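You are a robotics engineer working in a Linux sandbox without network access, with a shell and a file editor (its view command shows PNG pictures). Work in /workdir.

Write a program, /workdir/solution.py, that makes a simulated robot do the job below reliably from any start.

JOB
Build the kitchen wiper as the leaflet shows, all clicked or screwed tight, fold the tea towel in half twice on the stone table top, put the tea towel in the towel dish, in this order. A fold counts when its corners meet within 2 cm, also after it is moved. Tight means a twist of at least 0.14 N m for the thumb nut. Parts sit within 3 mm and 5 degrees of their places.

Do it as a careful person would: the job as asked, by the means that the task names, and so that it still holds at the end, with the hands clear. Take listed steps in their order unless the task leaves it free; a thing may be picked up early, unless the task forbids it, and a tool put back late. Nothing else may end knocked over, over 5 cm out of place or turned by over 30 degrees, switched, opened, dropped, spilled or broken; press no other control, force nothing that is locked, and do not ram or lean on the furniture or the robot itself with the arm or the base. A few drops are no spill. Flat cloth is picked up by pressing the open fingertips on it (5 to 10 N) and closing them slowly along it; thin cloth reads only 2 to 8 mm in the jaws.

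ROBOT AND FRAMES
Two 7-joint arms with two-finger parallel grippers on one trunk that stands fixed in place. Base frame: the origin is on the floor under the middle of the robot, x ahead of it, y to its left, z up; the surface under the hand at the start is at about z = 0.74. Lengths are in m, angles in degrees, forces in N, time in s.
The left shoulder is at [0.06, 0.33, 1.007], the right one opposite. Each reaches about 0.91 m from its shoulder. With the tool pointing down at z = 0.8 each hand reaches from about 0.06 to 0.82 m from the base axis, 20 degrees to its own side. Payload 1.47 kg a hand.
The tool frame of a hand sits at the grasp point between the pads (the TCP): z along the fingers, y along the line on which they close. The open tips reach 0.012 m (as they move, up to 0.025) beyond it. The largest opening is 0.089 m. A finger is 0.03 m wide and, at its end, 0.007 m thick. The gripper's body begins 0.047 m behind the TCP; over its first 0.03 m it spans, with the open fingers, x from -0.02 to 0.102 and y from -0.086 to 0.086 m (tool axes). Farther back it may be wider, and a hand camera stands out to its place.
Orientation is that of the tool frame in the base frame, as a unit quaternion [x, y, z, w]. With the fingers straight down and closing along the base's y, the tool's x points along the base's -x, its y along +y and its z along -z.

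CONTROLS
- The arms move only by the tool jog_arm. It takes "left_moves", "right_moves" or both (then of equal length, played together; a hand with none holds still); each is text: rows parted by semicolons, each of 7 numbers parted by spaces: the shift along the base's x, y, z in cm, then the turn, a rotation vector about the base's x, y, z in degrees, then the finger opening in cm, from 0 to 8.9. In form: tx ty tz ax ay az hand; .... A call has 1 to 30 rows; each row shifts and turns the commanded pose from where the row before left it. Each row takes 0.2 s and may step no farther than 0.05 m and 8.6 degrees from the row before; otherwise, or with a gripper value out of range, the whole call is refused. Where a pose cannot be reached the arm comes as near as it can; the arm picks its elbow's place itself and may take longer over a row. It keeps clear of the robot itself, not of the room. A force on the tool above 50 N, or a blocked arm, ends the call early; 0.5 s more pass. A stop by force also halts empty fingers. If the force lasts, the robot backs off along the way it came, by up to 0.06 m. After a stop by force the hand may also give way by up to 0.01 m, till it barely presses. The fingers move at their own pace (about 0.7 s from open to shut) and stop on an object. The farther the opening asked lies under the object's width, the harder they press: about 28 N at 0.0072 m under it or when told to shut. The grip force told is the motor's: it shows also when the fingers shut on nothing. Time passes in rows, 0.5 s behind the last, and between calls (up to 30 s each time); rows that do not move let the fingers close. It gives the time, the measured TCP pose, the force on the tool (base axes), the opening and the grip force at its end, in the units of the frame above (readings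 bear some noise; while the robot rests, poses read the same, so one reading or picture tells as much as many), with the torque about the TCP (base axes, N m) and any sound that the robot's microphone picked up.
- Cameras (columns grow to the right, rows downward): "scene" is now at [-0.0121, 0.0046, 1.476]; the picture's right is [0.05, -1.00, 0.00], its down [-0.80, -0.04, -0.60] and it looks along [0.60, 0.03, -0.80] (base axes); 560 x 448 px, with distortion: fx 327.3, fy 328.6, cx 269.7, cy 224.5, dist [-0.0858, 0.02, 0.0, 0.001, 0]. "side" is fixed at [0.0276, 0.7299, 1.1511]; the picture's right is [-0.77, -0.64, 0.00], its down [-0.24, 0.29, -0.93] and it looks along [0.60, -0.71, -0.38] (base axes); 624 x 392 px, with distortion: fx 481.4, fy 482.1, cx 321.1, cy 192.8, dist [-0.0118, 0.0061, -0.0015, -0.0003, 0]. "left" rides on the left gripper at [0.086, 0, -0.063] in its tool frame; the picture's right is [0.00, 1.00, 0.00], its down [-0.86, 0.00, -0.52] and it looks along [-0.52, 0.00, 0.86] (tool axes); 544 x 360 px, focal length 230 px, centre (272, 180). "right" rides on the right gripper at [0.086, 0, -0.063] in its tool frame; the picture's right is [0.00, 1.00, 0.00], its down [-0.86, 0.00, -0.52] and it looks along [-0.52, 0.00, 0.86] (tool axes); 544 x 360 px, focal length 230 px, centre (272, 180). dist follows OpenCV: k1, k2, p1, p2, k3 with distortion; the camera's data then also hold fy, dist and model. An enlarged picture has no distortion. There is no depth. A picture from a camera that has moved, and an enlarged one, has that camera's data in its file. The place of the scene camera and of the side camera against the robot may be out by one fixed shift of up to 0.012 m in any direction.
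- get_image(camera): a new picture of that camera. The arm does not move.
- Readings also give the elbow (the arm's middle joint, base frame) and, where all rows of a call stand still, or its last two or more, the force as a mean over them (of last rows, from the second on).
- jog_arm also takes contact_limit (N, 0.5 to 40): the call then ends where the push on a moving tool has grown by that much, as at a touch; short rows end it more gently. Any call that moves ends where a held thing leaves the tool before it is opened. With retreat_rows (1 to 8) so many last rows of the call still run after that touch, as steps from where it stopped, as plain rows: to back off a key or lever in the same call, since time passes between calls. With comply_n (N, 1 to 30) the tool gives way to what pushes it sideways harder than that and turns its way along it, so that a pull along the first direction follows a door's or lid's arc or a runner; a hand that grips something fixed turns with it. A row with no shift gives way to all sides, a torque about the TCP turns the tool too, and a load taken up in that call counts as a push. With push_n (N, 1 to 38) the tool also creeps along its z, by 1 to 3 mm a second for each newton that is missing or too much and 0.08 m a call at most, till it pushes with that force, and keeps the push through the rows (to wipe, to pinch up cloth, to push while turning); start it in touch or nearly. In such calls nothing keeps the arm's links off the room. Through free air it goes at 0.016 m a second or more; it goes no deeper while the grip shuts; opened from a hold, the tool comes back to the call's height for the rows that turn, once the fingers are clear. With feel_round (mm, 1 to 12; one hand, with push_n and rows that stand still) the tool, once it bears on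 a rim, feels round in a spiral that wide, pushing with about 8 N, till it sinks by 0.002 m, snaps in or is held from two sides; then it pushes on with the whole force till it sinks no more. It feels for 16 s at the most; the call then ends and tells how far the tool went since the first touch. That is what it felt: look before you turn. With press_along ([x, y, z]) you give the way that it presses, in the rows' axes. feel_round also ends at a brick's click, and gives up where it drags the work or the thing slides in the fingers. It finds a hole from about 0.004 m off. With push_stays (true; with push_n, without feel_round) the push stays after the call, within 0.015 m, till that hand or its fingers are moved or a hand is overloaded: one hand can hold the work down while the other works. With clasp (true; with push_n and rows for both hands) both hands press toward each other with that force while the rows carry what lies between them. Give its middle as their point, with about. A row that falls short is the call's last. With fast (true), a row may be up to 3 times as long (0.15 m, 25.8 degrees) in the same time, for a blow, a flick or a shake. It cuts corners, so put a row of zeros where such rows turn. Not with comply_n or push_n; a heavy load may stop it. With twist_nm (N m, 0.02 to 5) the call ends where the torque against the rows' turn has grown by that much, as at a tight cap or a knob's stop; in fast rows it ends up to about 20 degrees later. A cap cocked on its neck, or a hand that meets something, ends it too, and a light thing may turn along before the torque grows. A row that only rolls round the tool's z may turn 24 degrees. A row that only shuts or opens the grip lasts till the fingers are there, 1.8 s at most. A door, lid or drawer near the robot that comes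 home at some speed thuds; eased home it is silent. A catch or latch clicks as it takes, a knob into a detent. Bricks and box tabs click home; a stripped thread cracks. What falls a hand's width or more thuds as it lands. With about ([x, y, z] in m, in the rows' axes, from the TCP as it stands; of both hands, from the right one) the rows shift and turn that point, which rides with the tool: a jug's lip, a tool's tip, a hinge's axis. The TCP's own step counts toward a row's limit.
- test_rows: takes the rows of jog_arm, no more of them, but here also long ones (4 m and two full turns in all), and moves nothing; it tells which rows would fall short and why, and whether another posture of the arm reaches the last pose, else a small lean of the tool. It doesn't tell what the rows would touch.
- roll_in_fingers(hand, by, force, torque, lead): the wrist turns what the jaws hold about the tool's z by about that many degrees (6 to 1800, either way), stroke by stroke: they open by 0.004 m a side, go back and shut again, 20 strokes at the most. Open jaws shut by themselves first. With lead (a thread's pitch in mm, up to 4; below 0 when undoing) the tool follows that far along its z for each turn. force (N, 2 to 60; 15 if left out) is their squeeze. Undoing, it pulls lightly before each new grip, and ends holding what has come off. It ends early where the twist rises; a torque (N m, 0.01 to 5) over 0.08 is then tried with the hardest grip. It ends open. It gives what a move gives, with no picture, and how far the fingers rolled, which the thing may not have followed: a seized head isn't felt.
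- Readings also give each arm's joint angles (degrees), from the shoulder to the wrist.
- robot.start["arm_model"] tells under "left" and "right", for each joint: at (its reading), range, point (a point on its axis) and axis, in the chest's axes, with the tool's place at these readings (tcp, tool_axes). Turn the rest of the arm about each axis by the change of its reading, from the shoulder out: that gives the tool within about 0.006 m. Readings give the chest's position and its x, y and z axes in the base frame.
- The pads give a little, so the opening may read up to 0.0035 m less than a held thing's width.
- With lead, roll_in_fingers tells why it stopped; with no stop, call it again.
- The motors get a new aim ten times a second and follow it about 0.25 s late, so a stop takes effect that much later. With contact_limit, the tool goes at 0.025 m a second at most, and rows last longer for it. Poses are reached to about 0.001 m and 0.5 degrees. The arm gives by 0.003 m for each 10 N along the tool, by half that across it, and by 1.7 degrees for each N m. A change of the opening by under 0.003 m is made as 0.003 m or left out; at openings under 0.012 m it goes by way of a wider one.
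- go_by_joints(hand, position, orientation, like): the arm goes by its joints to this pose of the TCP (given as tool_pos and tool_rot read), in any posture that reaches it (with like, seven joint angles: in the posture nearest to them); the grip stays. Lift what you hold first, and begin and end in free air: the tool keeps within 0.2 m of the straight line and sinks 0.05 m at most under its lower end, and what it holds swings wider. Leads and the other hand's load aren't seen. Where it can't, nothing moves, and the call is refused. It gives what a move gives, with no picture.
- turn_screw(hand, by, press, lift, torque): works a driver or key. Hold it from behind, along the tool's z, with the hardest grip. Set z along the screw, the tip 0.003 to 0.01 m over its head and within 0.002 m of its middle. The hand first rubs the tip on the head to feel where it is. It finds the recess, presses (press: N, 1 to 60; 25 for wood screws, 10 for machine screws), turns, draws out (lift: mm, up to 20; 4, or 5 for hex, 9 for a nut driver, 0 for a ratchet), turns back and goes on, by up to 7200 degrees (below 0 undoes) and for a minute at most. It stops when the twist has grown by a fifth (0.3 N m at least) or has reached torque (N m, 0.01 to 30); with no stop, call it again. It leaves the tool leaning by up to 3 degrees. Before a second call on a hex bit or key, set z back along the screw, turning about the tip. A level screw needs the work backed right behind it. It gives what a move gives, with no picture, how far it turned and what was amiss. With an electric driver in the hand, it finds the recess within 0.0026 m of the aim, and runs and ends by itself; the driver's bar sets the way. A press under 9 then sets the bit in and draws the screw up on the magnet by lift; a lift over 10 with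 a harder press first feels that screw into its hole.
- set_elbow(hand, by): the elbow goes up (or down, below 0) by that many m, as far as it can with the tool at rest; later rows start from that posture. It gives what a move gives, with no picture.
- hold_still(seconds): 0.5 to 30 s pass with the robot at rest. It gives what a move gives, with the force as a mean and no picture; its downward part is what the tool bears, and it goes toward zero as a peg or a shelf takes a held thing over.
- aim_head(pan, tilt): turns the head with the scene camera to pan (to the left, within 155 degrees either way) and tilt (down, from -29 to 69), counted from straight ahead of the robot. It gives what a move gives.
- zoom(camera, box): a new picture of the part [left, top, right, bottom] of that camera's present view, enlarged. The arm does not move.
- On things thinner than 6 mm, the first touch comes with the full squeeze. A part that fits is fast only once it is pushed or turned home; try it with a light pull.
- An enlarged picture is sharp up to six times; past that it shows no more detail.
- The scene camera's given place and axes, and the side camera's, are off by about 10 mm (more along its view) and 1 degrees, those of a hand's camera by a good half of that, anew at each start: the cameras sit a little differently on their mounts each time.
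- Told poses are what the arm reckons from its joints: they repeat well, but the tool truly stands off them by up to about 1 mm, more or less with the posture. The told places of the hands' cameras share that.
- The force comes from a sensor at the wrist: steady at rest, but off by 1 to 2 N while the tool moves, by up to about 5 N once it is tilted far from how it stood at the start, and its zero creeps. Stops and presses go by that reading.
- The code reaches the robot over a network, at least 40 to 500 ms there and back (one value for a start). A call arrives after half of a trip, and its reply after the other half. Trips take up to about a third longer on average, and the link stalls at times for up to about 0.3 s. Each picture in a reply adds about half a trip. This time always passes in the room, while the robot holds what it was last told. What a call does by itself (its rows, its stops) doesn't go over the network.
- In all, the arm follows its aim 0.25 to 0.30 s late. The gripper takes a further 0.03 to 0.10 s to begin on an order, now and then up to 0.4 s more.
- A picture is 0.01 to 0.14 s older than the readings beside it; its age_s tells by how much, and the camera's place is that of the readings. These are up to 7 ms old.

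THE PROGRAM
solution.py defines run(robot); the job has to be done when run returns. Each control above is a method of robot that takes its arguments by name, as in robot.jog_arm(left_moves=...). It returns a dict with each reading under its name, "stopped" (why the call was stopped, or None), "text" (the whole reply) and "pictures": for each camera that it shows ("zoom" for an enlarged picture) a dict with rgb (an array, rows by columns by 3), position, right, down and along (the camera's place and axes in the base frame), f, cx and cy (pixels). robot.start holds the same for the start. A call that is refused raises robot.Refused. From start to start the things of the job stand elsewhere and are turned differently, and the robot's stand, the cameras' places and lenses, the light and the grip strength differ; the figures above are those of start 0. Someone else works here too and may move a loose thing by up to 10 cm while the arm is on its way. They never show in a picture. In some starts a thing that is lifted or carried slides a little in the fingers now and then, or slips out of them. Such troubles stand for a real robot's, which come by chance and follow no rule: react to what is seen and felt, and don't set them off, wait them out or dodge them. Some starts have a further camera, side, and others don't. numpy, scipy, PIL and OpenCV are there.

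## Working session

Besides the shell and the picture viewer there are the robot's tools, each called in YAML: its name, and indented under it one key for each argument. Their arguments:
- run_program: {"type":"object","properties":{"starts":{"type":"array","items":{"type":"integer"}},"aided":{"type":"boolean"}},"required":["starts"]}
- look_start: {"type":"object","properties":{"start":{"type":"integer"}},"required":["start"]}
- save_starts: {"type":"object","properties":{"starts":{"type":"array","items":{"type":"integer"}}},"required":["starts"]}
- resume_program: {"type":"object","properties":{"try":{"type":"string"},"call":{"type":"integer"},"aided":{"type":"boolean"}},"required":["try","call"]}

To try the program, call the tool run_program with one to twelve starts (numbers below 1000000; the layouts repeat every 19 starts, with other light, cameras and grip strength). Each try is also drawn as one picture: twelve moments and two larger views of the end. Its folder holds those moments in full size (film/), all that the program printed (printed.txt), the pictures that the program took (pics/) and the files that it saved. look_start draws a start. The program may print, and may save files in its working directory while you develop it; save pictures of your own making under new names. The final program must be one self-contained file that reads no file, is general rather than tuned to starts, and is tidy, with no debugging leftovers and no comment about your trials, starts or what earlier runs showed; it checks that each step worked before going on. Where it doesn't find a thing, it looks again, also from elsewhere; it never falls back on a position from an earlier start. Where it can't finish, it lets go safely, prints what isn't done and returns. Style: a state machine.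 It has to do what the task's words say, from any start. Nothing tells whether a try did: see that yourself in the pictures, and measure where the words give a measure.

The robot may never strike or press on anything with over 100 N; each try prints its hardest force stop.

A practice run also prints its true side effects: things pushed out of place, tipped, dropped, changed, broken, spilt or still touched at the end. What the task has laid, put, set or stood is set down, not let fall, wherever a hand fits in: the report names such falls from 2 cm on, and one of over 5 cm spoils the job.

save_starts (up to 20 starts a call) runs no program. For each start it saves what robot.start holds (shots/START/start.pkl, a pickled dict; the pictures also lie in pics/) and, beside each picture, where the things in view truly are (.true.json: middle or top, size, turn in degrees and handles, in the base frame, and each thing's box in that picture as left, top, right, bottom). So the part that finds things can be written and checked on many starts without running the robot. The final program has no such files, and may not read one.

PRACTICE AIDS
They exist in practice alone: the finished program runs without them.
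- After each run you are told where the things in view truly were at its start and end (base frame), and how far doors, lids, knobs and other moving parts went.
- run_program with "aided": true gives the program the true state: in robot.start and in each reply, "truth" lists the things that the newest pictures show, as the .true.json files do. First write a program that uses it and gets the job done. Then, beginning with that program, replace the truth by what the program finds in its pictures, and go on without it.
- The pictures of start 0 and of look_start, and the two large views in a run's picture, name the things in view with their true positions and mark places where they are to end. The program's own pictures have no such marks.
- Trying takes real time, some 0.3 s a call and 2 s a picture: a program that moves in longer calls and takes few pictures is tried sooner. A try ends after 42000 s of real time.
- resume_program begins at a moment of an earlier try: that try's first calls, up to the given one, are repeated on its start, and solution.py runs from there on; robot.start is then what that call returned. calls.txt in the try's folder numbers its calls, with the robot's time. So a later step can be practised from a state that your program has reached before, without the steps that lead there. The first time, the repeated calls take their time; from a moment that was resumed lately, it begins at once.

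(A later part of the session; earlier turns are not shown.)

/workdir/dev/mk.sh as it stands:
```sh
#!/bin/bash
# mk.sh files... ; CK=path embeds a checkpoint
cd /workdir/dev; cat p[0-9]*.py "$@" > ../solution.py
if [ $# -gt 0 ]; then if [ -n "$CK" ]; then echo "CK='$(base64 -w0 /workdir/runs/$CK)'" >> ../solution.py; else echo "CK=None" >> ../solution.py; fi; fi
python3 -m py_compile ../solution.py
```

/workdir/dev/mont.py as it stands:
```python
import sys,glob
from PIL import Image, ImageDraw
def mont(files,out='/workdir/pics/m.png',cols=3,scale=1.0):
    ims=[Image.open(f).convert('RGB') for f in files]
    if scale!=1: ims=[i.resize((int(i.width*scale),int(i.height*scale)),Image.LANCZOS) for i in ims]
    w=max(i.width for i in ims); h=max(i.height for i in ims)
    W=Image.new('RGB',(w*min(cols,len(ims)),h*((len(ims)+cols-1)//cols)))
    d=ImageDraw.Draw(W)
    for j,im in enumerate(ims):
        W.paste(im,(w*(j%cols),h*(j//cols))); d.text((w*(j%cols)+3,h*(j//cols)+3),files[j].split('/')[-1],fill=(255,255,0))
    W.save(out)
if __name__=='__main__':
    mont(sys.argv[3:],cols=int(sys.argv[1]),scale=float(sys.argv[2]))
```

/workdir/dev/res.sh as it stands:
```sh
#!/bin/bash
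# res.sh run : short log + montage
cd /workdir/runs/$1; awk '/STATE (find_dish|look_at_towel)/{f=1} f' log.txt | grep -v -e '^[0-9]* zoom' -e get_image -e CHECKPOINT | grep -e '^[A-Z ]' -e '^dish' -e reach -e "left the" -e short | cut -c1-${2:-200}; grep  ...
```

View /workdir/pics/m.png

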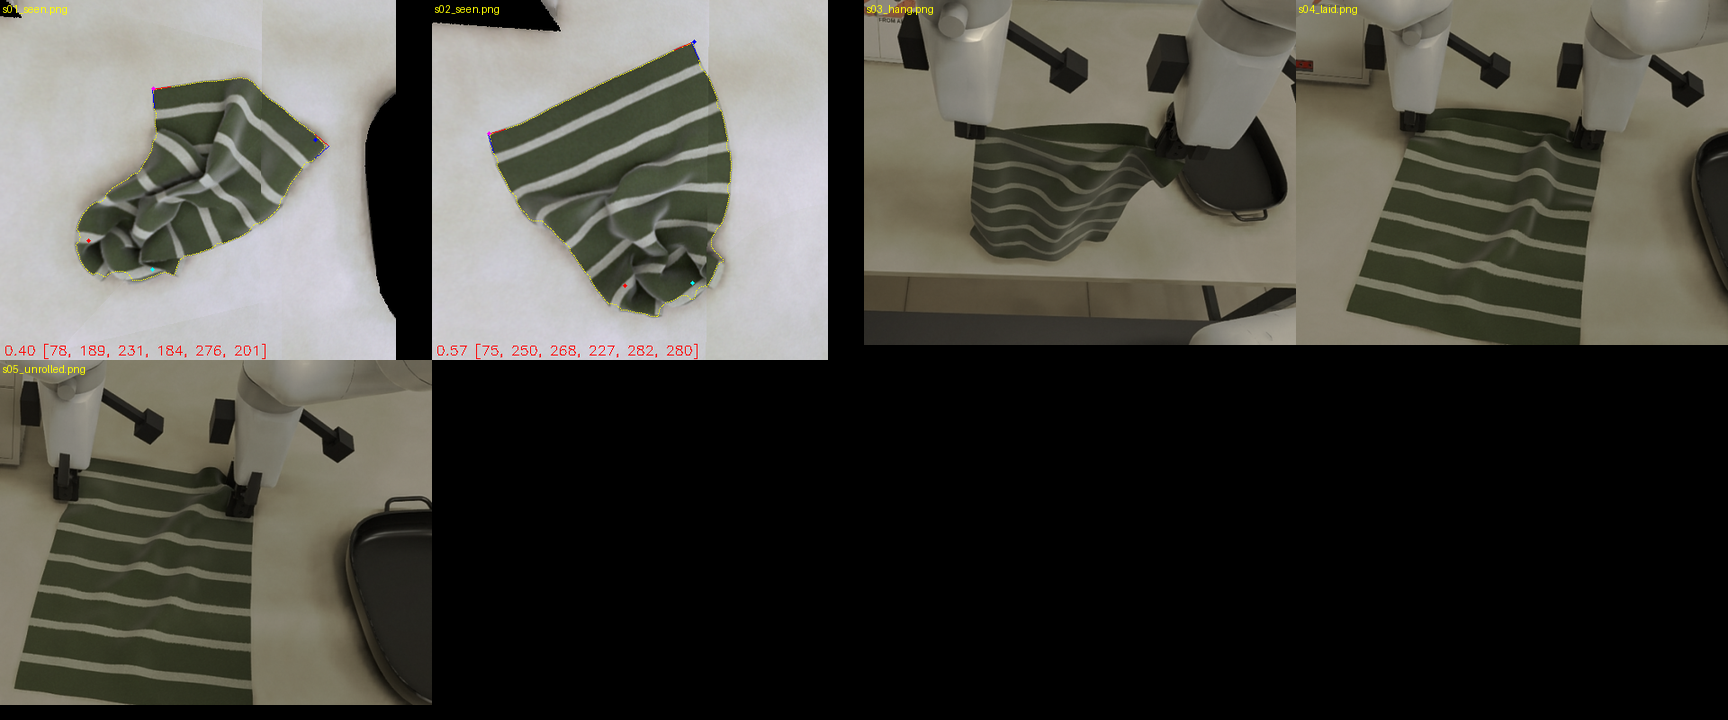

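```bash
cd /workdir/dev && cat p0_head.py p1_motion.py p5_hands.py
```

```text
"""Build the kitchen wiper, fold the tea towel twice and put it in the towel dish."""
import enum
import functools
import itertools
import math
import re
from dataclasses import dataclass, field, replace

import cv2
import numpy as np
from scipy import ndimage, optimize, spatial
from scipy.spatial.transform import Rotation

TABLE_Z = 0.74
MM = 0.001
UP = np.array([0.0, 0.0, 1.0])


class Setback(Exception):
    """A step did not work; the state machine may look again and repeat it."""


class Lost(Setback):
    """A part is not where it should be."""


def unit(vector):
    vector = np.asarray(vector, float)
    return vector / max(np.linalg.norm(vector), 1e-12)


def distance(a, b):
    """Distance of two points as seen from above."""
    return math.hypot(a[0] - b[0], a[1] - b[1])


def wrap(angle, period=360.0):
    return (angle + period / 2) % period - period / 2


def heading(angle):
    return np.array([math.cos(math.radians(angle)), math.sin(math.radians(angle)), 0.0])


def bearing(vector):
    return math.degrees(math.atan2(vector[1], vector[0]))


def at_height(point, z):
    return np.array([point[0], point[1], z])


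def turn_z(angle):
    return Rotation.from_euler("z", angle, degrees=True).as_matrix()


def turn_by(rotation_vector):
    return Rotation.from_rotvec(rotation_vector, degrees=True).as_matrix()


def rotation_vector(matrix):
    return Rotation.from_matrix(matrix).as_rotvec(degrees=True)


@dataclass(frozen=True)
class Frame:
    """Place and axes of a thing, a tool or a camera."""

    pos: np.ndarray
    axes: np.ndarray = field(default_factory=lambda: np.eye(3))

    @classmethod
    def level(cls, pos, yaw=0.0):
        return cls(np.array(pos, float), turn_z(yaw))

    @property
    def yaw(self):
        return bearing(self.axes[:, 0])

    @property
    def tilt(self):
        return math.degrees(math.acos(min(1.0, abs(self.axes[2, 2]))))

    def world(self, points):
        return np.asarray(points, float) @ self.axes.T + self.pos

    def local(self, points):
        return (np.asarray(points, float) - self.pos) @ self.axes

    def inverse(self):
        return Frame(-self.pos @ self.axes, self.axes.T)

    def shifted(self, shift):
        return Frame(self.pos + shift, self.axes)

    def raised(self, height):
        return self.shifted(height * UP)

    def __matmul__(self, other):
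        return Frame(self.world(other.pos), self.axes @ other.axes)


# ---------------------------------------------------------------- arms

FINGERS_DOWN = np.diag([-1.0, 1.0, -1.0])
WIDE_OPEN = 0.089
CAMERA_IN_TOOL = np.array([0.086, 0.0, -0.063])
ROW_SHIFT, ROW_TURN, MAX_ROWS = 0.045, 8.0, 30
ROLL_MARGIN = 28.0
UPPER_ARM, FOREARM, WRIST, HAND = 0.297, 0.351, 0.076, 0.247
GIVE, STRETCH = 0.00047, 0.00012  # m for each N of a push: along the fingers, and outwards


def tool_frame(pos, yaw, lean=(0.0, 0.0, 0.0)):
    """Fingers down, the hand camera looking along `yaw`, then leant by a rotation vector."""
    return Frame(np.array(pos, float), turn_by(lean) @ turn_z(yaw) @ FINGERS_DOWN)


def yaw_and_lean(tool):
    fingers = tool.axes[:, 2]
    lean = unit(np.cross(-UP, fingers)) * math.degrees(math.acos(np.clip(-fingers[2], -1, 1)))
    return bearing(-(turn_by(-lean) @ tool.axes)[:, 0]), lean


def lean_towards(direction, angle):
    """The lean that points the fingers this far out of the vertical, along a bearing."""
    return angle * heading(direction - 90.0)


def tip_length(opening):
    """How far the fingertips reach beyond the tool's grasp point."""
    return np.interp(opening, [0.0, 0.016, 0.03, 0.048, 0.07, 0.089],
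                     [0.0247, 0.025, 0.0246, 0.023, 0.0186, 0.0122])


class Arm:
    """One arm with its gripper. It keeps track of the pose that it was last told."""

    def __init__(self, body, side):
        self.body, self.side = body, side
        self.model = {key: np.array(value, float)
                      for key, value in body.robot.start["arm_model"][side].items()}
        self.chest = Frame(np.array(body.readings["chest position"], float),
                           np.array(body.readings["chest axes"], float).T)
        self.shoulder = self.chest.world(self.model["point"][0])
        self.aim = self.pose
        self.opening = min(self.width, WIDE_OPEN)

    def reading(self, name):
        return self.body.readings[f"{self.side}_{name}"]

    @property
    def pose(self):
        return Frame(np.array(self.reading("tool_pos"), float),
                     Rotation.from_quat(self.reading("tool_rot")).as_matrix())

    @property
    def width(self):
        return self.reading("grip_width")

    @property
    def holds_something(self):
        return self.reading("finger_force") > 2 and self.width > self.opening + MM

    @property
    def force(self):
        return np.array(self.reading("contact_force"), float)

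    @property
    def torque(self):
        return np.array(self.reading("torque"), float)

    def azimuth(self, point):
        return bearing(np.asarray(point) - self.shoulder)

    def roll(self, tool):
        """The hand's yaw against the arm's direction; the wrist cannot turn through 0."""
        return (yaw_and_lean(tool)[0] - self.azimuth(tool.world([0, 0, -0.25]))) % 360.0

    def spare_reach(self, tool):
        """How much farther the arm could stretch at this pose; below 0 it cannot take it."""
        if not ROLL_MARGIN <= self.roll(tool) <= 360.0 - ROLL_MARGIN:
            return -1.0
        fingers = tool.axes[:, 2]
        to_wrist = tool.pos - HAND * fingers - self.shoulder
        along = to_wrist @ fingers
        across = np.linalg.norm(to_wrist - along * fingers) - WRIST
        return UPPER_ARM + FOREARM - math.hypot(along, across)

    def balls(self, tool):
        """Middles of balls that together cover the forearm and the hand, with the elbow up."""
        fingers = tool.axes[:, 2]
        flange = tool.pos - HAND * fingers
        wrist = flange - WRIST * unit(np.cross(np.cross(fingers, flange - self.shoulder), fingers))
        line, length = unit(wrist - self.shoulder), np.linalg.norm(wrist - self.shoulder)
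        along = (UPPER_ARM ** 2 - FOREARM ** 2 + length ** 2) / (2 * length)
        elbow = self.shoulder + along * line + math.sqrt(max(UPPER_ARM ** 2 - along ** 2, 0)) * unit(UP - line[2] * line)
        return np.vstack([np.linspace(elbow, wrist, 7), np.linspace(flange, tool.pos - 0.08 * fingers, 4),
                          tool.world([[0.06, 0, -0.09], [0, 0.008, -0.07], [0, -0.008, -0.07]])])

    def poses_between(self, start, goal, step, least=1):
        (yaw, lean), (goal_yaw, goal_lean) = yaw_and_lean(start), yaw_and_lean(goal)
        turn = wrap(goal_yaw - yaw)
        turn += 360.0 * round((self.roll(goal) - self.roll(start) - turn) / 360.0)
        angle = math.hypot(turn, np.linalg.norm(goal_lean - lean)) * (1 + start.tilt / 200)
        count = max(least, math.ceil(np.linalg.norm(goal.pos - start.pos) / step),
                    math.ceil(angle / ROW_TURN))
        return [tool_frame(start.pos + t * (goal.pos - start.pos), yaw + t * turn,
                           lean + t * (goal_lean - lean))
                for t in np.arange(1, count + 1) / count]

    def path(self, goals, step=ROW_SHIFT):
        """Poses, a row apart, through the goals; each goal is held for a row."""
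        poses = [self.aim]
        for goal in goals:
            poses += self.poses_between(poses[-1], goal, step) + [goal]
        return poses[1:-1]

    def rows(self, poses, openings=None):
        text = []
        for before, after, opening in zip([self.aim] + poses, poses, openings or itertools.repeat(self.opening)):
            numbers = [*100 * (after.pos - before.pos),
                       *rotation_vector(after.axes @ before.axes.T), 100 * opening]
            text.append(" ".join(f"{number:.4f}" for number in numbers))
        return "; ".join(text)

    def move(self, *goals, step=ROW_SHIFT, opening=None, **options):
        if opening is not None:
            self.opening = min(opening, WIDE_OPEN)
        return self.body.play({self: self.path(goals, step)}, **options)

    def stay(self, rows=1, opening=None, **options):
        if opening is not None:
            self.opening = min(opening, WIDE_OPEN)
        return self.body.play({self: [self.aim] * rows}, **options)

    def has_arrived(self):
        """After a move through free air: whether the hand is where it was sent."""
        pose = self.pose
        arrived = np.linalg.norm(pose.pos - self.aim.pos) < 0.006
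        share = 0.3 if arrived else 1.0
        self.aim = Frame(self.aim.pos + share * (pose.pos - self.aim.pos),
                         turn_by(share * rotation_vector(pose.axes @ self.aim.axes.T)) @ self.aim.axes)
        return arrived

    def reach(self, *goals, **options):
        """Move through free air, and insist on arriving."""
        if self.move(*goals, **options)["stopped"] or not self.has_arrived():
            raise Setback(f"the {self.side} hand did not get where it was sent")

    def lower(self, goal, limit, step=0.005):
        """Go towards the goal until a touch; returns the height that is left."""
        self.move(goal, step=step, contact_limit=limit)
        return self.pose.pos[2] - goal.pos[2]

    def come_down_to(self, goal):
        """Descend to the goal and make up for what the joints' friction keeps it off."""
        self.reach(goal, step=0.006)
        pose = self.pose
        self.move(Frame(2 * goal.pos - at_height(pose.pos, goal.pos[2]), goal.axes @ pose.axes.T @ goal.axes))

    def drawn_in(self, force):
        """The shift that makes up for how the arm stretches outwards when it pushes down."""
        return -STRETCH * force * heading(self.azimuth(self.aim.pos))

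    def push(self, force, before=0.0, rows=3, **options):
        """Raise the push along the fingers to this force."""
        poses = [self.aim.shifted(self.drawn_in(force - before) * row / rows) for row in range(1, rows + 1)]
        return self.body.play({self: poses}, push_n=force, **options)

    def shut_slowly(self, force, step=0.004):
        """Shut the fingers bit by bit while they push with this force."""
        openings = [*np.arange(self.opening - step, 0.012, -step), 0.0, 0.0]
        moves = self.rows([self.aim] * len(openings), openings)
        self.body.call("jog_arm", push_n=force, **{f"{self.side}_moves": moves})
        self.aim, self.opening = self.pose, 0.0

    def spin(self, angle, rate=23.0, **options):
        """Roll about the fingers, clockwise as seen from above, by `rate` degrees a row."""
        turns = np.linspace(0, angle, math.ceil(abs(angle) / rate) + 1)[1:] if angle else [0.0]
        return self.body.play({self: [self.aim @ Frame.level([0, 0, 0], turn) for turn in turns]}, **options)

    def back_off(self, height):
        """Rise from a push, which leaves the commanded pose an unknown way under the tool."""
        goal = self.pose.raised(height)
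        self.move(self.aim.raised(height))
        self.aim = self.pose
        if goal.pos[2] - self.pose.pos[2] > 3 * MM:
            self.move(goal)

    def take_posture(self, goal):
        """Go to the goal by the joints, into the posture with the elbow up."""
        sign = self.model["axis"][0][2]
        roll = self.roll(goal) - 180.0
        like = [sign * self.azimuth(goal.pos), 0.0, 0.0, 120.0, 0.0, 60.0, -sign * roll]
        self.body.call("go_by_joints", hand=self.side, position=goal.pos.tolist(), like=like,
                       orientation=Rotation.from_matrix(goal.axes).as_quat().tolist())
        self.aim = goal if np.linalg.norm(self.pose.pos - goal.pos) < 3 * MM else self.pose


class Body:
    """The robot's controls and its latest readings."""

    def __init__(self, robot):
        self.robot = robot
        self.readings = dict(robot.start)
        self.sounds = []
        self.left, self.right = Arm(self, "left"), Arm(self, "right")
        self.arms = (self.left, self.right)

    def other(self, arm):
        return self.right if arm is self.left else self.left

    def call(self, control, **arguments):
        try:
            reply = getattr(self.robot, control)(**arguments)
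        except self.robot.Refused as refusal:
            raise Setback(f"{control} was refused: {refusal}") from refusal
        self.readings.update(reply)
        self.sounds += re.findall("heard: (.*)", reply["text"])
        return reply

    def move_together(self, stages, step=ROW_SHIFT, **options):
        """Move the arms in step through stages; each stage gives a pose for each of them."""
        paths = {arm: [arm.aim] for arm in stages[0]}
        for stage in stages:
            count = max(len(arm.poses_between(paths[arm][-1], goal, step)) for arm, goal in stage.items())
            for arm, goal in stage.items():
                paths[arm] += arm.poses_between(paths[arm][-1], goal, step, count)
        return self.play({arm: poses[1:] for arm, poses in paths.items()}, **options)

    def play(self, paths, **options):
        """Play a list of poses for one arm or for both, until its end or a stop."""
        length = max(map(len, paths.values()))
        paths = {arm: poses + poses[-1:] * (length - len(poses)) for arm, poses in paths.items()}
        for first in range(0, length, MAX_ROWS):
            parts = {arm: poses[first:first + MAX_ROWS] for arm, poses in paths.items()}
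            moves = {f"{arm.side}_moves": arm.rows(poses) for arm, poses in parts.items()}
            reply = self.call("jog_arm", **moves, **options)
            for arm, poses in parts.items():
                arm.aim = arm.pose if reply["stopped"] or "push_n" in options else poses[-1]
            if reply["stopped"]:
                break
        return reply


# ---------------------------------------------------------------- picking up and putting down

TRAVEL_Z = 0.83
HOVER = 0.045
SQUEEZE, JAW_PLAY = 0.008, 0.013
PARKING = {"left": tool_frame([0.36, 0.42, 1.05], 100), "right": tool_frame([0.36, -0.45, 1.05], 100)}
NEAREST, SPARE_REACH = 0.21, 0.008


def hand_blocks(opening):
    """Boxes that hold the whole hand with its camera, in the tool frame."""
    half, tip = opening / 2 / MM, tip_length(opening) / MM
    blocks = [block((-20, 102), (-45, 45), (-77, -47)), block((-42, 110), (-55, 55), (-250, -77))]
    for side, (thickness, top, bottom) in itertools.product(
            (-1, 1), ((7.5, tip - 22, tip), (15, tip - 45, tip - 22), (32, -77, tip - 45))):
        blocks.append(block((-15, 15), (side * half, side * (half + thickness)), (top, bottom)))
    return blocks


def hand_gaps(tool, opening, points):
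    """How far the points that are near the hand lie from it."""
    near = points[np.hypot(*(points - tool.pos)[:, :2].T) < 0.25]
    return np.append(gaps_to_boxes(tool.local(near), hand_blocks(opening)), 0.1)


def can_take(arm, tool, spare=SPARE_REACH):
    return arm.spare_reach(tool) > spare and distance(tool.pos, arm.shoulder) > NEAREST


def grips(arm, kind):
    return -min(4, kind.grip_width / 2) < arm.width / MM - kind.grip_width < 2


@dataclass
class Grasp:
    """A way to grip a part: the hand, its pose, and the part's frame as seen from the tool."""

    part: Part
    arm: Arm
    tool: Frame
    held: Frame
    opening: float
    cost: float
    fits: bool = False

    def tool_for(self, frame):
        return frame @ self.held.inverse()

    @property
    def frame(self):
        """Where the held part is now."""
        return self.arm.pose @ self.held


def grasp_pose(part, yaw, lean, along):
    """The tool's pose with its lowest edge just over the table and the part between the pads."""
    kind = part.kind
    point = part.middle + along * MM * heading(yaw)
    tool = tool_frame(np.zeros(3), yaw, lean_towards(yaw + 180, lean))
    corner = tool.world([-0.015, 0, tip_length(kind.grip_width * MM)])
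    place = at_height(point, part.frame.pos[2] + kind.grip_floor * MM) + 0.015 * (1 - lean / 45) * heading(yaw)
    return tool.shifted(place - corner)


class Hands:
    """Moves the hands over the table, and parts with them."""

    def __init__(self, body, bench):
        self.body, self.bench = body, bench
        self.eyes = {arm: Eye(arm) for arm in body.arms}
        self.load = None

    def waypoints(self, arm, goal, height):
        start = Frame(at_height(arm.aim.pos, max(height, arm.aim.pos[2])), arm.aim.axes)
        end = Frame(at_height(goal.pos, max(height, goal.pos[2])), goal.axes)
        leaflet = self.bench.leaflet
        poses = [arm.aim, start, *(map(leaflet.kept_away, (start, end)) if leaflet else ()), end, goal]
        return [pose for before, pose in zip(poses, poses[1:-1])
                if np.linalg.norm(pose.pos - before.pos) > 2 * MM] + [goal]

    def park(self, arm):
        if np.linalg.norm(arm.aim.pos - PARKING[arm.side].pos) > 0.02:
            arm.reach(*self.waypoints(arm, PARKING[arm.side], 0.9))

    def go(self, arm, goal, opening=None, alone=True):
        """Travel with an empty hand, above everything on the table."""
        if alone:
            self.park(self.body.other(arm))
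        first, *others = self.waypoints(arm, goal, TRAVEL_Z)
        if others and arm.aim.pos[2] < TRAVEL_Z - 0.025:
            arm.reach(first)
            arm.reach(*others, opening=opening)
        else:
            arm.reach(first, *others, opening=opening)

    def grasps(self, part, arm, awkward=False):
        """The grasps that the arm can reach without touching anything else, best first.

        An awkward grasp may lean, take the part off its middle or brush the towel.
        """
        kind, obstacles, found = part.kind, self.bench.obstacles(part, towel=not awkward), []
        obstacles = obstacles[np.hypot(*(obstacles - part.middle)[:, :2].T) < (0.25 if awkward else 0.15)]
        yaws = range(0, 360, 10) if kind.is_round else [part.frame.yaw + kind.grip_yaw + turn for turn in (0, 180)]
        ways = [(lean, along) for lean in range(0, 61, 5) for along in kind.grip_offsets
                if lean == 0 or along == 0 or kind.grip_offsets is ALONG_BAR] if awkward else [(0, 0)]
        for yaw, (lean, along) in itertools.product(yaws, ways):
            tool = grasp_pose(part, yaw, lean, along)
            if not (can_take(arm, tool) and can_take(arm, tool.raised(HOVER), 0.0)):
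                continue
            for play in (JAW_PLAY, JAW_PLAY / 2):
                opening = kind.grip_width * MM + play
                gap = hand_gaps(tool, opening, obstacles).min()
                if gap > 2 * MM:
                    frame = Frame.level(part.frame.pos, yaw) if kind.is_round else part.frame
                    brushed = np.sum(hand_gaps(tool, opening, self.bench.towel) < 2 * MM)
                    cost = (max(0, 8 - gap / MM) + (JAW_PLAY - play) / MM + lean / 3 + abs(along) / 10
                            + brushed / 3 + abs(arm.roll(tool) - 180) / 90)
                    found.append(Grasp(part, arm, tool, tool.inverse() @ frame, opening, cost))
        return sorted(found, key=lambda grasp: grasp.cost)

    def look_at(self, arm, part, shape, blinds=()):
        """Measure a part anew from where the hand is, searching round it if it has been moved."""
        blinds = [*blinds, *self.bench.blinds]
        for _ in range(2):
            view = self.eyes[arm].look(part.frame.world(shape.points), 0.012)
            frame = follow_shape(shape, part.frame, view, ON_TABLE, blinds)
            part.frame = frame or self.search(arm, part, blinds)
            if frame:
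                break

    def search(self, arm, part, blinds):
        """The frame of the part of that kind nearest to where it was, other than those known elsewhere."""
        span = 0.14 if part.kind.is_round else 0.3
        found = [new for view in self.eyes[arm].look_round()
                 for new in find_parts(view, [part.kind], part.middle - span, part.middle + span, blinds)
                 if new.merit > (0.6 if part is self.bench.work else 0.8)
                 and not any(other.covers(new.middle) for other in self.bench.things if other is not part)]
        if not found:
            raise Lost(f"the {part.kind.name} is no longer where it was")
        new = min(found, key=lambda new: distance(new.middle, part.middle))
        if part.kind.reversible and abs(wrap(new.frame.yaw - part.frame.yaw)) > 90:
            return new.frame @ Frame.level([0, 0, 0], 180)
        return new.frame

    def pick(self, part, choose):
        """Look at the part from just above, grip it and check the grip; `choose` gives the grasp."""
        grasp = choose(part)
        for _ in range(4):
            self.go(grasp.arm, grasp.tool.raised(HOVER), grasp.opening)
            self.look_at(grasp.arm, part, part.kind.shape)
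            before, grasp = grasp, choose(part)
            if grasp.arm is before.arm and np.linalg.norm(grasp.tool.pos - before.tool.pos) < 0.008 \
                    and np.linalg.norm(rotation_vector(grasp.tool.axes @ before.tool.axes.T)) < 25:
                break
        else:
            raise Lost(f"the {part.kind.name} does not stay where it is")
        arm = grasp.arm
        arm.reach(grasp.tool.raised(HOVER - 0.008), opening=grasp.opening)
        if arm.lower(grasp.tool, 5) > 2 * MM:
            raise Lost(f"the fingers met something on their way to the {part.kind.name}")
        arm.stay(opening=max(0.0, part.kind.grip_width * MM - SQUEEZE))
        if not grips(arm, part.kind):
            raise Lost(f"the fingers missed the {part.kind.name}")
        part.frame = grasp.tool @ grasp.held
        x, _, z = arm.pose.local(part.frame.pos)
        grasp.held = Frame(np.array([x, grasp.held.pos[1], z]), grasp.held.axes)
        self.load = grasp
        self.move_load(arm.poses_between(arm.aim, arm.aim.raised(0.008), 0.005))
        if not part.kind.is_round:
            self.measure_hold()

    def move_load(self, poses):
        grasp = self.load
        stopped = self.body.play({grasp.arm: poses})["stopped"]
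        if not grips(grasp.arm, grasp.part.kind):
            grasp.part.frame = Frame.level(at_height(grasp.frame.pos, TABLE_Z), grasp.frame.yaw)
            raise Lost(f"the {grasp.part.kind.name} slipped out of the fingers")
        if stopped or not grasp.arm.has_arrived():
            raise Setback(f"the {grasp.part.kind.name} did not get where it was carried")

    def measure_hold(self):
        """Measure how the held part sits between the fingers; it may have slid.

        A round part looks the same whether it has slid down or sideways, so it is gripped anew then.
        """
        grasp = self.load
        kind = grasp.part.kind
        view = self.eyes[grasp.arm].look(grasp.frame.world(kind.close_shape.points), 0.008)
        freedom = (2, 2, 0, 0, 0, 0) if kind.is_round else (2, 2, 0.7, 1, 1, 1)
        frame = follow_shape(kind.close_shape, grasp.frame, view, freedom, least_merit=0.45)
        if frame is None or (kind.is_round and distance(frame.pos, grasp.frame.pos) > 2 * MM):
            raise Setback(f"the {kind.name} does not sit well in the fingers")
        grasp.held = grasp.arm.pose.inverse() @ frame

    def carry(self, frame):
        """Carry the held part to this frame, only just above whatever lies under its way."""
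        grasp = self.load
        arm, kind, goal = grasp.arm, grasp.part.kind, grasp.tool_for(frame)
        obstacles = self.bench.obstacles(grasp.part, sheet=False)
        tree = spatial.cKDTree(obstacles[:, :2])
        fingertips = block((-15, 15), (-kind.grip_width / 2 - 8, kind.grip_width / 2 + 8), (24,))
        load = np.vstack([grasp.held.world(kind.tops[::7]), fingertips])
        floor = arm.aim.pos[2] - ((arm.aim @ grasp.held).pos[2] - TABLE_Z)
        poses = [arm.aim] + arm.path(self.waypoints(arm, goal, 0.0), 0.02)
        tops = [obstacles[list(set().union(*tree.query_ball_point(pose.world(load)[:, :2], 0.014))), 2]
                .max(initial=TABLE_Z) for pose in poses]
        heights = np.array(tops) + floor - TABLE_Z + 0.008
        heights[0] = max(heights[0], arm.aim.pos[2])
        heights = ndimage.maximum_filter1d(heights, 3)
        poses = [Frame(at_height(pose.pos, z), pose.axes) for pose, z in zip(poses, heights)]
        poses = [arm.aim, poses[0], *poses, poses[-1], goal]
        self.move_load([row for a, b in zip(poses, poses[1:]) for row in arm.poses_between(a, b, 0.03)])

    def let_go(self):
        grasp, self.load = self.load, None
        grasp.arm.stay(opening=max(grasp.part.kind.grip_width * MM + JAW_PLAY / 2, 0.013))

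    def put_down(self, frame):
        """Set the held part down on the table."""
        grasp = self.load
        self.carry(frame.raised(0.01))
        grasp.arm.lower(grasp.tool_for(frame).raised(-0.5 * MM), 4)
        grasp.part.frame = frame
        self.let_go()
        grasp.arm.reach(grasp.arm.aim.raised(HOVER))

    def get_clear(self, arm):
        """Set down whatever is caught in the fingers, and rise from the table."""
        if arm.holds_something:
            arm.lower(Frame(at_height(arm.aim.pos, TABLE_Z + tip_length(arm.width)), arm.aim.axes), 4)
            arm.stay(opening=max(arm.width + JAW_PLAY / 2, 0.013))
        if arm.pose.pos[2] < TRAVEL_Z:
            arm.back_off(TRAVEL_Z - arm.pose.pos[2])
```

```bash
cd /workdir/dev && cat xdev.py xj.py xo.py; ls ../runs/050_start6 | head -50; tail -20 ../runs/050_start6/printed.txt; tail -30 ../runs/050_start6/log.txt
```

```text
# ---- dev wrapper
import pickle, sys, io, base64, types, re, time
np.set_printoptions(precision=4,suppress=True,linewidth=200)
def truth(b,name): return [t for t in b.readings.get('truth',[]) if t['name']==name]
def extra(r):
    t=' | '.join(l for l in r['text'].split('\n') if not any(l.startswith(k) for k in('left_','right_','chest','head pan','time_s','truth')) and 'joints allow' not in l)
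    return t.replace('the force on the tool changed by as much as was asked; the commanded pose now lies on the row\'s line, as far along as the tool got','TOUCH')
COUNT=[0]
LOG=open('log.txt','w')
def log(*a):
    print(*a,file=LOG); LOG.flush()
_call=Body.call
def _logged(self,control,**k):
    r=_call(self,control,**k)
    self.count=COUNT[0]=getattr(self,'count',0)+1
    if control in('zoom','get_image'):
        log(self.count,control,k.get('camera'),k.get('box')); return r
    sides=[s for s in('left','right') if s+'_moves' in k or k.get('hand')==s]
    o={a:b for a,b in k.items() if not a.endswith('_moves') and a not in('hand','like','orientation','position')}
    for s in sides:
        a=getattr(self,s); y,l=yaw_and_lean(a.pose)
        log(self.count,'t%.1f'%r['time_s'],control[:4],s[0],k.get(s+'_moves','').count(';')+1,o or '',a.pose.pos,'y%.1f l%.1f'%(y,np.linalg.norm(l)),'F',a.force.round(1),'Tz',a.reading('torque')[2],'g',a.width,a.reading('finger_force'),extra(r))
    return r
Body.call=_logged
_fit=fit_shape
def draw(view,items,name):
    im=np.clip(view.colour*140,0,255).astype(np.uint8); im=cv2.resize(im,None,fx=1.5,fy=1.5,interpolation=cv2.INTER_CUBIC)
    for shape,frame,*bl in items:
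        for p in view.outline(shape,frame,*bl)[3]:
            cv2.circle(im,tuple(np.round(((p+0.5)*1.5-0.5)*8).astype(int).tolist()),6,(0,255,0),-1,cv2.LINE_AA,3)
    cv2.imwrite(name,im[...,::-1])
def _kinds(): return {'dish':DISH,**{'k%d'%i:k for i,k in enumerate(KINDS)},**{'w%d'%i:k for i,k in enumerate(WORK_KINDS) if i},**{'s%d'%i:k for i,k in enumerate(SEATS)}}
def _module():
    m=types.ModuleType(__name__); m.__dict__.update(globals()); sys.modules[__name__]=m
def save(obj,body,tag=''):
    _module(); ids={id(v):k for k,v in _kinds().items()}; ids[id(body.robot)]='robot'
    class P(pickle.Pickler):
        def persistent_id(s,o): return ids.get(id(o))
    body.readings.pop('pictures',None)
    with open('ck%04d.pkl'%body.count,'wb') as f: P(f).dump(obj)
    log('CHECKPOINT',body.count,tag)
def load(path,robot):
    _module(); table={**_kinds(),'robot':robot}
    class U(pickle.Unpickler):
        def persistent_load(s,k): return table[k]
    return U(io.BytesIO(base64.b64decode(path))).load()
def report(b,bench):
    for p in bench.things:
        t=[t for t in truth(b,p.kind.name) if distance(t['centre'],p.middle)<0.04]
        log('  ',p.kind.name,p.frame.pos,round(p.frame.yaw,1),round(p.merit,2),[(x['centre'],x['yaw'],x['tilt']) for x in t])
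import traceback
SHOT=[0]
def corners(b):
    t=truth(b,'tea towel')
    return (np.array(t[0]['own_corners']),t[0]) if t else (None,None)
def shot(b,tag):
    if not SHOTS: return
    SHOT[0]+=1; cam='side' if 'side' in b.robot.start['pictures'] and SHOTS=='side' else 'scene'
    v=View(b.call('get_image',camera=cam)['pictures'][cam]); c,t=corners(b)
    p=np.mean([a.pose.pos for a in b.arms if a.holds_something] or [b.right.pose.pos],axis=0)
    if c is not None: p=(p+c.mean(axis=0))/2
    u=v.project(p); w=min(0.25*v.focal/v.camera.local(p)[2],v.size[1]/1.6-1); h=w*.8
    u=np.clip(u,[w,h],v.size-[w,h]); pic=b.call('zoom',camera=cam,box=[round(u[0]-w),round(u[1]-h),round(u[0]+w),round(u[1]+h)])['pictures']['zoom']
    cv2.imwrite('s%02d_%s.png'%(SHOT[0],tag),cv2.resize(np.asarray(pic['rgb'])[...,2::-1],(480,384),interpolation=cv2.INTER_AREA))
def seen(b,cl):
    SHOT[0]+=1; pl=cl.plan; im=np.clip(pl.raw*200,0,255).astype(np.uint8); im[~pl.seen]=0
    for q in pl.pixels(cl.outline[::2]).round().astype(int): im[q[1],q[0]]=(255,255,0)
    P=lambda p:tuple(pl.pixels(p).round().astype(int).tolist())
    for k in cl.corners:
        cv2.line(im,P(k.pos),P(k.pos+0.02*k.short),(255,0,0),1); cv2.line(im,P(k.pos),P(k.pos+0.02*k.long),(0,0,255),1)
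    c,t=corners(b); txt='%.2f '%cl.lies_open
    if t:
        for i,q in enumerate(c): cv2.circle(im,P(q),2,[(255,0,0),(0,255,255),(0,0,255),(255,0,255)][i],-1)
        D=lambda i,j:round(1000*np.linalg.norm(c[i]-c[j])); d=[D(0,1),D(2,3),D(1,2),D(0,3),D(0,2),D(1,3)]
        log('RESULT seen',cl.middle[:2].round(3),'open %.2f/%.2f'%(cl.lies_open,t['lies_open']),'merits',[round(float(k.merit),2) for k in cl.corners],'edges',len(cl.edges),'true',d,'top',round(t['top_z']*1000-740)); txt+=str(d)
    m=np.array(P(cl.middle)); h=220; im=np.pad(im,((h,h),(h,h),(0,0)))[m[1]+20:m[1]+2*h-20,m[0]:m[0]+2*h]
    im=np.ascontiguousarray(im[::-1,::-1]); cv2.putText(im,txt,(4,394),0,0.5,(255,0,0),1); cv2.imwrite('s%02d_seen.png'%SHOT[0],im[...,::-1])
def _wrap(name):
    f=getattr(Job,name)
    def g(self):
        if name in CKS and hasattr(self.body,'count'):
            keep=self.folder.fingers.cloth; self.folder.fingers.cloth=None; save(self,self.body,name); self.folder.fingers.cloth=keep
        log('STATE',name,self.builder.step,self.part.kind.name if self.part and name in('shift_part','take_part') else '')
        if name==STOP[0]:
            STOP[1]-=1
            if STOP[1]<0: return State.DONE
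        try: r=f(self)
        except Setback as e:
            log('SETBACK',e)
            if STOP[2]: shot(self.body,'setback'); print(e); return State.DONE
            raise
        if name in('survey','recover'): report(self.body,self.bench)
        return r
    setattr(Job,name,g)
CKS=('plan','recover','look_at_towel','set_wiper_aside','find_dish')
for _s in State:
    if hasattr(Job,_s.name.lower()): _wrap(_s.name.lower())
def run(robot):
    job=load(CK,robot) if CK else Job(robot)
    if CK:
        job.state=State[job.state.name]
        if not hasattr(job.bench,'left_end') or job.bench.left_end is None: job.bench.left_end=0.62
        if not isinstance(job.bench.dish,Part): job.bench.dish=Part(DISH,Frame.level(at_height(job.bench.dish.mean(axis=0),TABLE_Z)))
        if not hasattr(job,'folder'): job.folder=Folder(job.hands)
        for a,b in ((job,Job.__new__(Job)),(job.folder,Folder(job.hands))):
            for k,v in b.__dict__.items(): a.__dict__.setdefault(k,v)
        if FIRST: job.state=State[FIRST]
    job.run()
SHOTS='side'; STOP=['look_at_towel',2,True]; FIRST=None
calls.txt
ck0478.pkl
ck0493.pkl
ck0539.pkl
film
film.png
log.txt
pics
printed.txt
s01_seen.png
s02_seen.png
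s03_hang.png
s04_laid.png
s05_unrolled.png
solution.py
DONE
521 t810.2 jog_ l 30  [0.2872 0.0197 1.09  ] y86.1 l0.2 F [ 0.2 -0.1 -0.3] Tz 0.02 g 0.0024 28.6 
521 t810.2 jog_ r 30  [ 0.2742 -0.1874  1.0904] y86.4 l0.6 F [0.  0.1 0.2] Tz 0.04 g 0.0019 27.9 
522 t811.1 jog_ l 1  [0.2739 0.0159 1.0967] y84.8 l0.4 F [ 0.2 -0.1 -0.6] Tz 0.02 g 0.0024 28.2 
522 t811.1 jog_ r 1  [ 0.2558 -0.1915  1.0966] y84.9 l0.3 F [ 0.2  0.2 -0.4] Tz 0.03 g 0.0019 27.7 
523 t812.0 jog_ l 1  [0.2739 0.0149 1.0971] y84.7 l0.4 F [ 0.1 -0.2 -0.3] Tz 0.02 g 0.0024 28.0 
523 t812.0 jog_ r 1  [ 0.256  -0.1913  1.097 ] y84.9 l0.3 F [ 0.   0.1 -0.1] Tz 0.04 g 0.0019 27.8 
524 t813.6 jog_ l 5 {'contact_limit': 1.5} [0.2738 0.0196 1.0972] y84.8 l0.4 F [ 0.4 -0.3 -0.4] Tz 0.02 g 0.0024 27.7 
524 t813.6 jog_ r 5 {'contact_limit': 1.5} [ 0.256  -0.1954  1.0974] y84.9 l0.3 F [-0.2  0.2 -0.3] Tz 0.03 g 0.0019 27.5 
  span 0.2156 0.2082
525 get_image scene None
526 zoom scene [193, 119, 440, 317]
527 t820.8 jog_ l 30  [0.4829 0.0013 0.9111] y84.8 l0.2 F [ 0.4 -0.2 -0.5] Tz 0.02 g 0.0024 28.0 
527 t820.8 jog_ r 30  [ 0.4631 -0.2137  0.9113] y84.8 l0.3 F [0.1 0.  0.1] Tz 0.03 g 0.0019 27.9 
528 t826.1 jog_ l 23  [ 0.6292 -0.0125  0.7695] y84.8 l0.3 F [ 0.6  0.  -0.1] Tz 0.03 g 0.0024 28.5 
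528 t826.1 jog_ r 23  [ 0.61   -0.2274  0.7694] y84.8 l0.2 F [-0.1 -0.1  0.6] Tz 0.04 g 0.0019 27.9 
529 get_image scene None
530 zoom scene [231, 128, 380, 247]
531 t827.8 jog_ r 2 {'contact_limit': 2} [ 0.6107 -0.227   0.7683] y84.8 l0.3 F [0.3 0.  1.5] Tz 0.03 g 0.0019 28.0 stopped in row 2 (right hand): TOUCH
532 t829.0 jog_ l 2 {'contact_limit': 2} [ 0.6293 -0.0125  0.767 ] y84.8 l0.2 F [0.7 0.  0.6] Tz 0.02 g 0.0024 28.1 stopped in row 2 (left hand): TOUCH
533 t830.1 jog_ l 2 {'push_n': 5} [ 0.6301 -0.013   0.7665] y84.8 l0.4 F [-0.1  0.4  4.5] Tz 0.01 g 0.0024 27.7 
533 t830.1 jog_ r 2 {'push_n': 5} [ 0.611  -0.2269  0.7679] y84.8 l0.3 F [-0.7 -0.2  3.5] Tz 0.03 g 0.0019 28.0 
534 t832.4 jog_ l 8 {'push_n': 5} [ 0.6719 -0.0169  0.7658] y84.7 l0.7 F [-0.8  0.5  4.6] Tz -0.02 g 0.0413 0.4 
534 t832.4 jog_ r 8 {'push_n': 5} [ 0.6525 -0.2312  0.7661] y84.9 l0.5 F [-1.2  0.4  5. ] Tz 0.01 g 0.0413 1.2 
535 get_image scene None
536 zoom scene [250, 122, 396, 239]
537 t834.5 jog_ r 1  [ 0.6516 -0.2311  0.8033] y84.8 l0.3 F [-0.1  0.1  0.1] Tz 0.0 g 0.0408 0.1 
538 t835.7 jog_ l 1  [ 0.671  -0.0161  0.8027] y84.8 l0.4 F [ 0.4  0.2 -0.7] Tz -0.01 g 0.0413 0.0 
539 t836.6 jog_ l 1  [ 0.672  -0.017   0.8055] y84.8 l0.4 F [ 0.2 -0.1 -0.2] Tz 0.0 g 0.0413 0.0 
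CHECKPOINT 539 look_at_towel
STATE look_at_towel 12 
```

```bash
cd /workdir/dev && echo "SHOTS='side'; STOP=['look_at_towel',7,True]; FIRST=None" > xo.py && CK=050_start6/ck0539.pkl ./mk.sh xdev.py xj.py xo.py
```

```text
(no output)
```

resume_program:
  try: "050_start6"
  call: 539
  aided: true

```text
start 6: the program ran to its end; ended at 1165 s after 203 calls; force stops 0; side effects: none; picture: runs/051_start6/film.png
truly, at the start (base frame, m): wiper head middle [0.381, 0.098, 0.757], turned 94.0 degrees; rubber strip middle [0.311, 0.15, 0.746], turned -90.0 degrees; clamp bar middle [0.536, 0.048, 0.744], turned 89.0 degrees; wiper handle middle [0.462, 0.379, 0.754], turned -92.0 degrees; black button middle [0.578, 0.269, 0.745], turned -177.0 degrees; black button middle [0.315, 0.471, 0.745], turned 37.0 degrees; black button middle [0.312, 0.308, 0.745], turned 93.0 degrees; black button middle [0.659, 0.348, 0.745], turned -73.0 degrees; thumb nut middle [0.661, 0.491, 0.746], turned 47.0 degrees; thumb nut middle [0.298, 0.386, 0.746], turned -62.0 degrees; grip pad middle [0.251, 0.221, 0.745], turned -22.0 degrees; grip pad middle [0.521, 0.232, 0.745], turned 87.0 degrees; hanging eyelet middle [0.622, 0.299, 0.749], turned 33.0 degrees; tea towel middle [0.495, -0.135, 0.755], its own corners [[0.447, -0.034, 0.741], [0.415, -0.105, 0.741], [0.559, -0.286, 0.741], [0.616, -0.106, 0.741]], 41% lying open; stone table top top [0.59, 0.0, 0.74], turned -90.0 degrees; towel dish top [0.483, -0.445, 0.744], turned -84.0 degrees
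truly, at the end (base frame, m): wiper head middle [0.377, 0.402, 0.757], turned 179.0 degrees; rubber strip middle [0.377, 0.398, 0.753], turned -1.0 degrees; clamp bar middle [0.377, 0.402, 0.755], turned 179.0 degrees; wiper handle middle [0.378, 0.495, 0.755], turned 0.0 degrees; black button middle [0.445, 0.4, 0.765], turned -128.0 degrees; black button middle [0.485, 0.399, 0.765], turned 45.0 degrees; black button middle [0.309, 0.403, 0.765], turned 159.0 degrees; black button middle [0.269, 0.404, 0.765], turned -45.0 degrees; thumb nut middle [0.401, 0.401, 0.77], turned 77.0 degrees; thumb nut middle [0.353, 0.402, 0.77], turned -17.0 degrees; grip pad middle [0.379, 0.539, 0.769], turned 68.0 degrees; grip pad middle [0.378, 0.503, 0.769], turned 156.0 degrees; hanging eyelet middle [0.379, 0.587, 0.756], turned 102.0 degrees; tea towel middle [0.43, 0.0, 0.742], its own corners [[0.485, 0.179, 0.745], [0.484, 0.179, 0.743], [0.493, -0.174, 0.742], [0.492, -0.176, 0.744]], 53% lying open; stone table top top [0.59, 0.0, 0.74], turned -90.0 degrees; towel dish top [0.483, -0.445, 0.744], turned -84.0 degrees
DONE
```

```bash
cd /workdir/dev && ./res.sh 051_start6 200 4 0.9
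```

```text
STATE look_at_towel 12 
RESULT seen [ 0.53  -0.115] open 0.94/0.95 merits [0.38, 0.96, 0.9, 0.9] edges 4 true [255, 236, 340, 355, 429, 422] top 19
STATE smooth_towel 12 
  slack [19.4, 6.5, -2.9, 16.0, 9.8, 18.5]
  hover 0.076
  hover 0.046
STATE look_at_towel 12 
RESULT seen [ 0.534 -0.115] open 0.97/0.99 merits [0.91, 0.92, 0.94, 0.92] edges 4 true [255, 252, 348, 353, 436, 429] top 10
STATE smooth_towel 12 
  slack [9.1, 1.7, 7.1, -2.3, 11.5, 1.4]
  hover 0.007
  hover 0.11
STATE look_at_towel 12 
RESULT seen [ 0.536 -0.117] open 0.97/1.00 merits [0.91, 0.95, 0.9, 0.85] edges 4 true [255, 253, 352, 351, 439, 429] top 8
STATE smooth_towel 12 
  slack [4.2, 2.9, 8.6, -1.5, 11.2, 0.1]
  hover 0.081
  hover 0.0
STATE look_at_towel 12 
RESULT seen [ 0.534 -0.115] open 0.98/1.00 merits [0.92, 0.97, 0.92, 0.89] edges 4 true [254, 253, 349, 355, 439, 428] top 8
STATE smooth_towel 12 
  slack [7.7, 1.5, 4.4, -2.3, 10.9, -1.3]
STATE fold_lengthwise 12 
STATE spread_towel 12 
  lay [ 0.619 -0.12   0.747] -6 84 tried 4
  hover 0.077
  uneven 0.3 [ 1.2078 -0.3096  1.4208]
  uneven 0.77 [-0.2088 -0.02   -0.3567]
  uneven -0.05 [ 0.5947 -0.3819 -0.3692]
  span 0.2195 0.2116
STATE look_at_towel 12 
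RESULT seen [ 0.523 -0.106] open 0.97/0.99 merits [0.93, 0.72, 0.91, 0.93] edges 4 true [256, 242, 345, 356, 429, 431] top 15
STATE smooth_towel 12 
  slack [13.9, 12.7, 2.6, -0.8, 9.3, 11.1]
  hover 0.113
  hover 0.032
STATE look_at_towel 12 
RESULT seen [ 0.527 -0.106] open 0.99/1.00 merits [0.9, 0.91, 0.9, 0.94] edges 4 true [255, 254, 347, 356, 435, 433] top 7
STATE smooth_towel 12 
  slack [9.8, 0.2, 3.9, 0.3, 6.7, 4.8]
  hover 0.056
  hover 0.11
STATE look_at_towel 12 
RESULT seen [ 0.528 -0.107] open 0.99/1.00 merits [0.92, 0.95, 0.91, 0.91] edges 4 true [255, 253, 353, 354, 438, 433] top 6
STATE smooth_towel 12 
  slack [3.8, 1.3, 5.1, -1.4, 7.7, -0.5]
STATE fold_lengthwise 12 
  lay [ 0.379 -0.     0.747] 182 92 tried 0
  hover 0.105
  uneven -0.19 [0.8436 0.5468 1.2946]
  uneven 0.01 [ 1.6585 -0.7788  0.8746]
  span 0.3145 0.31
STATE look_at_towel 12 
539 562 585 608 657 680 703 742 
DONE
```

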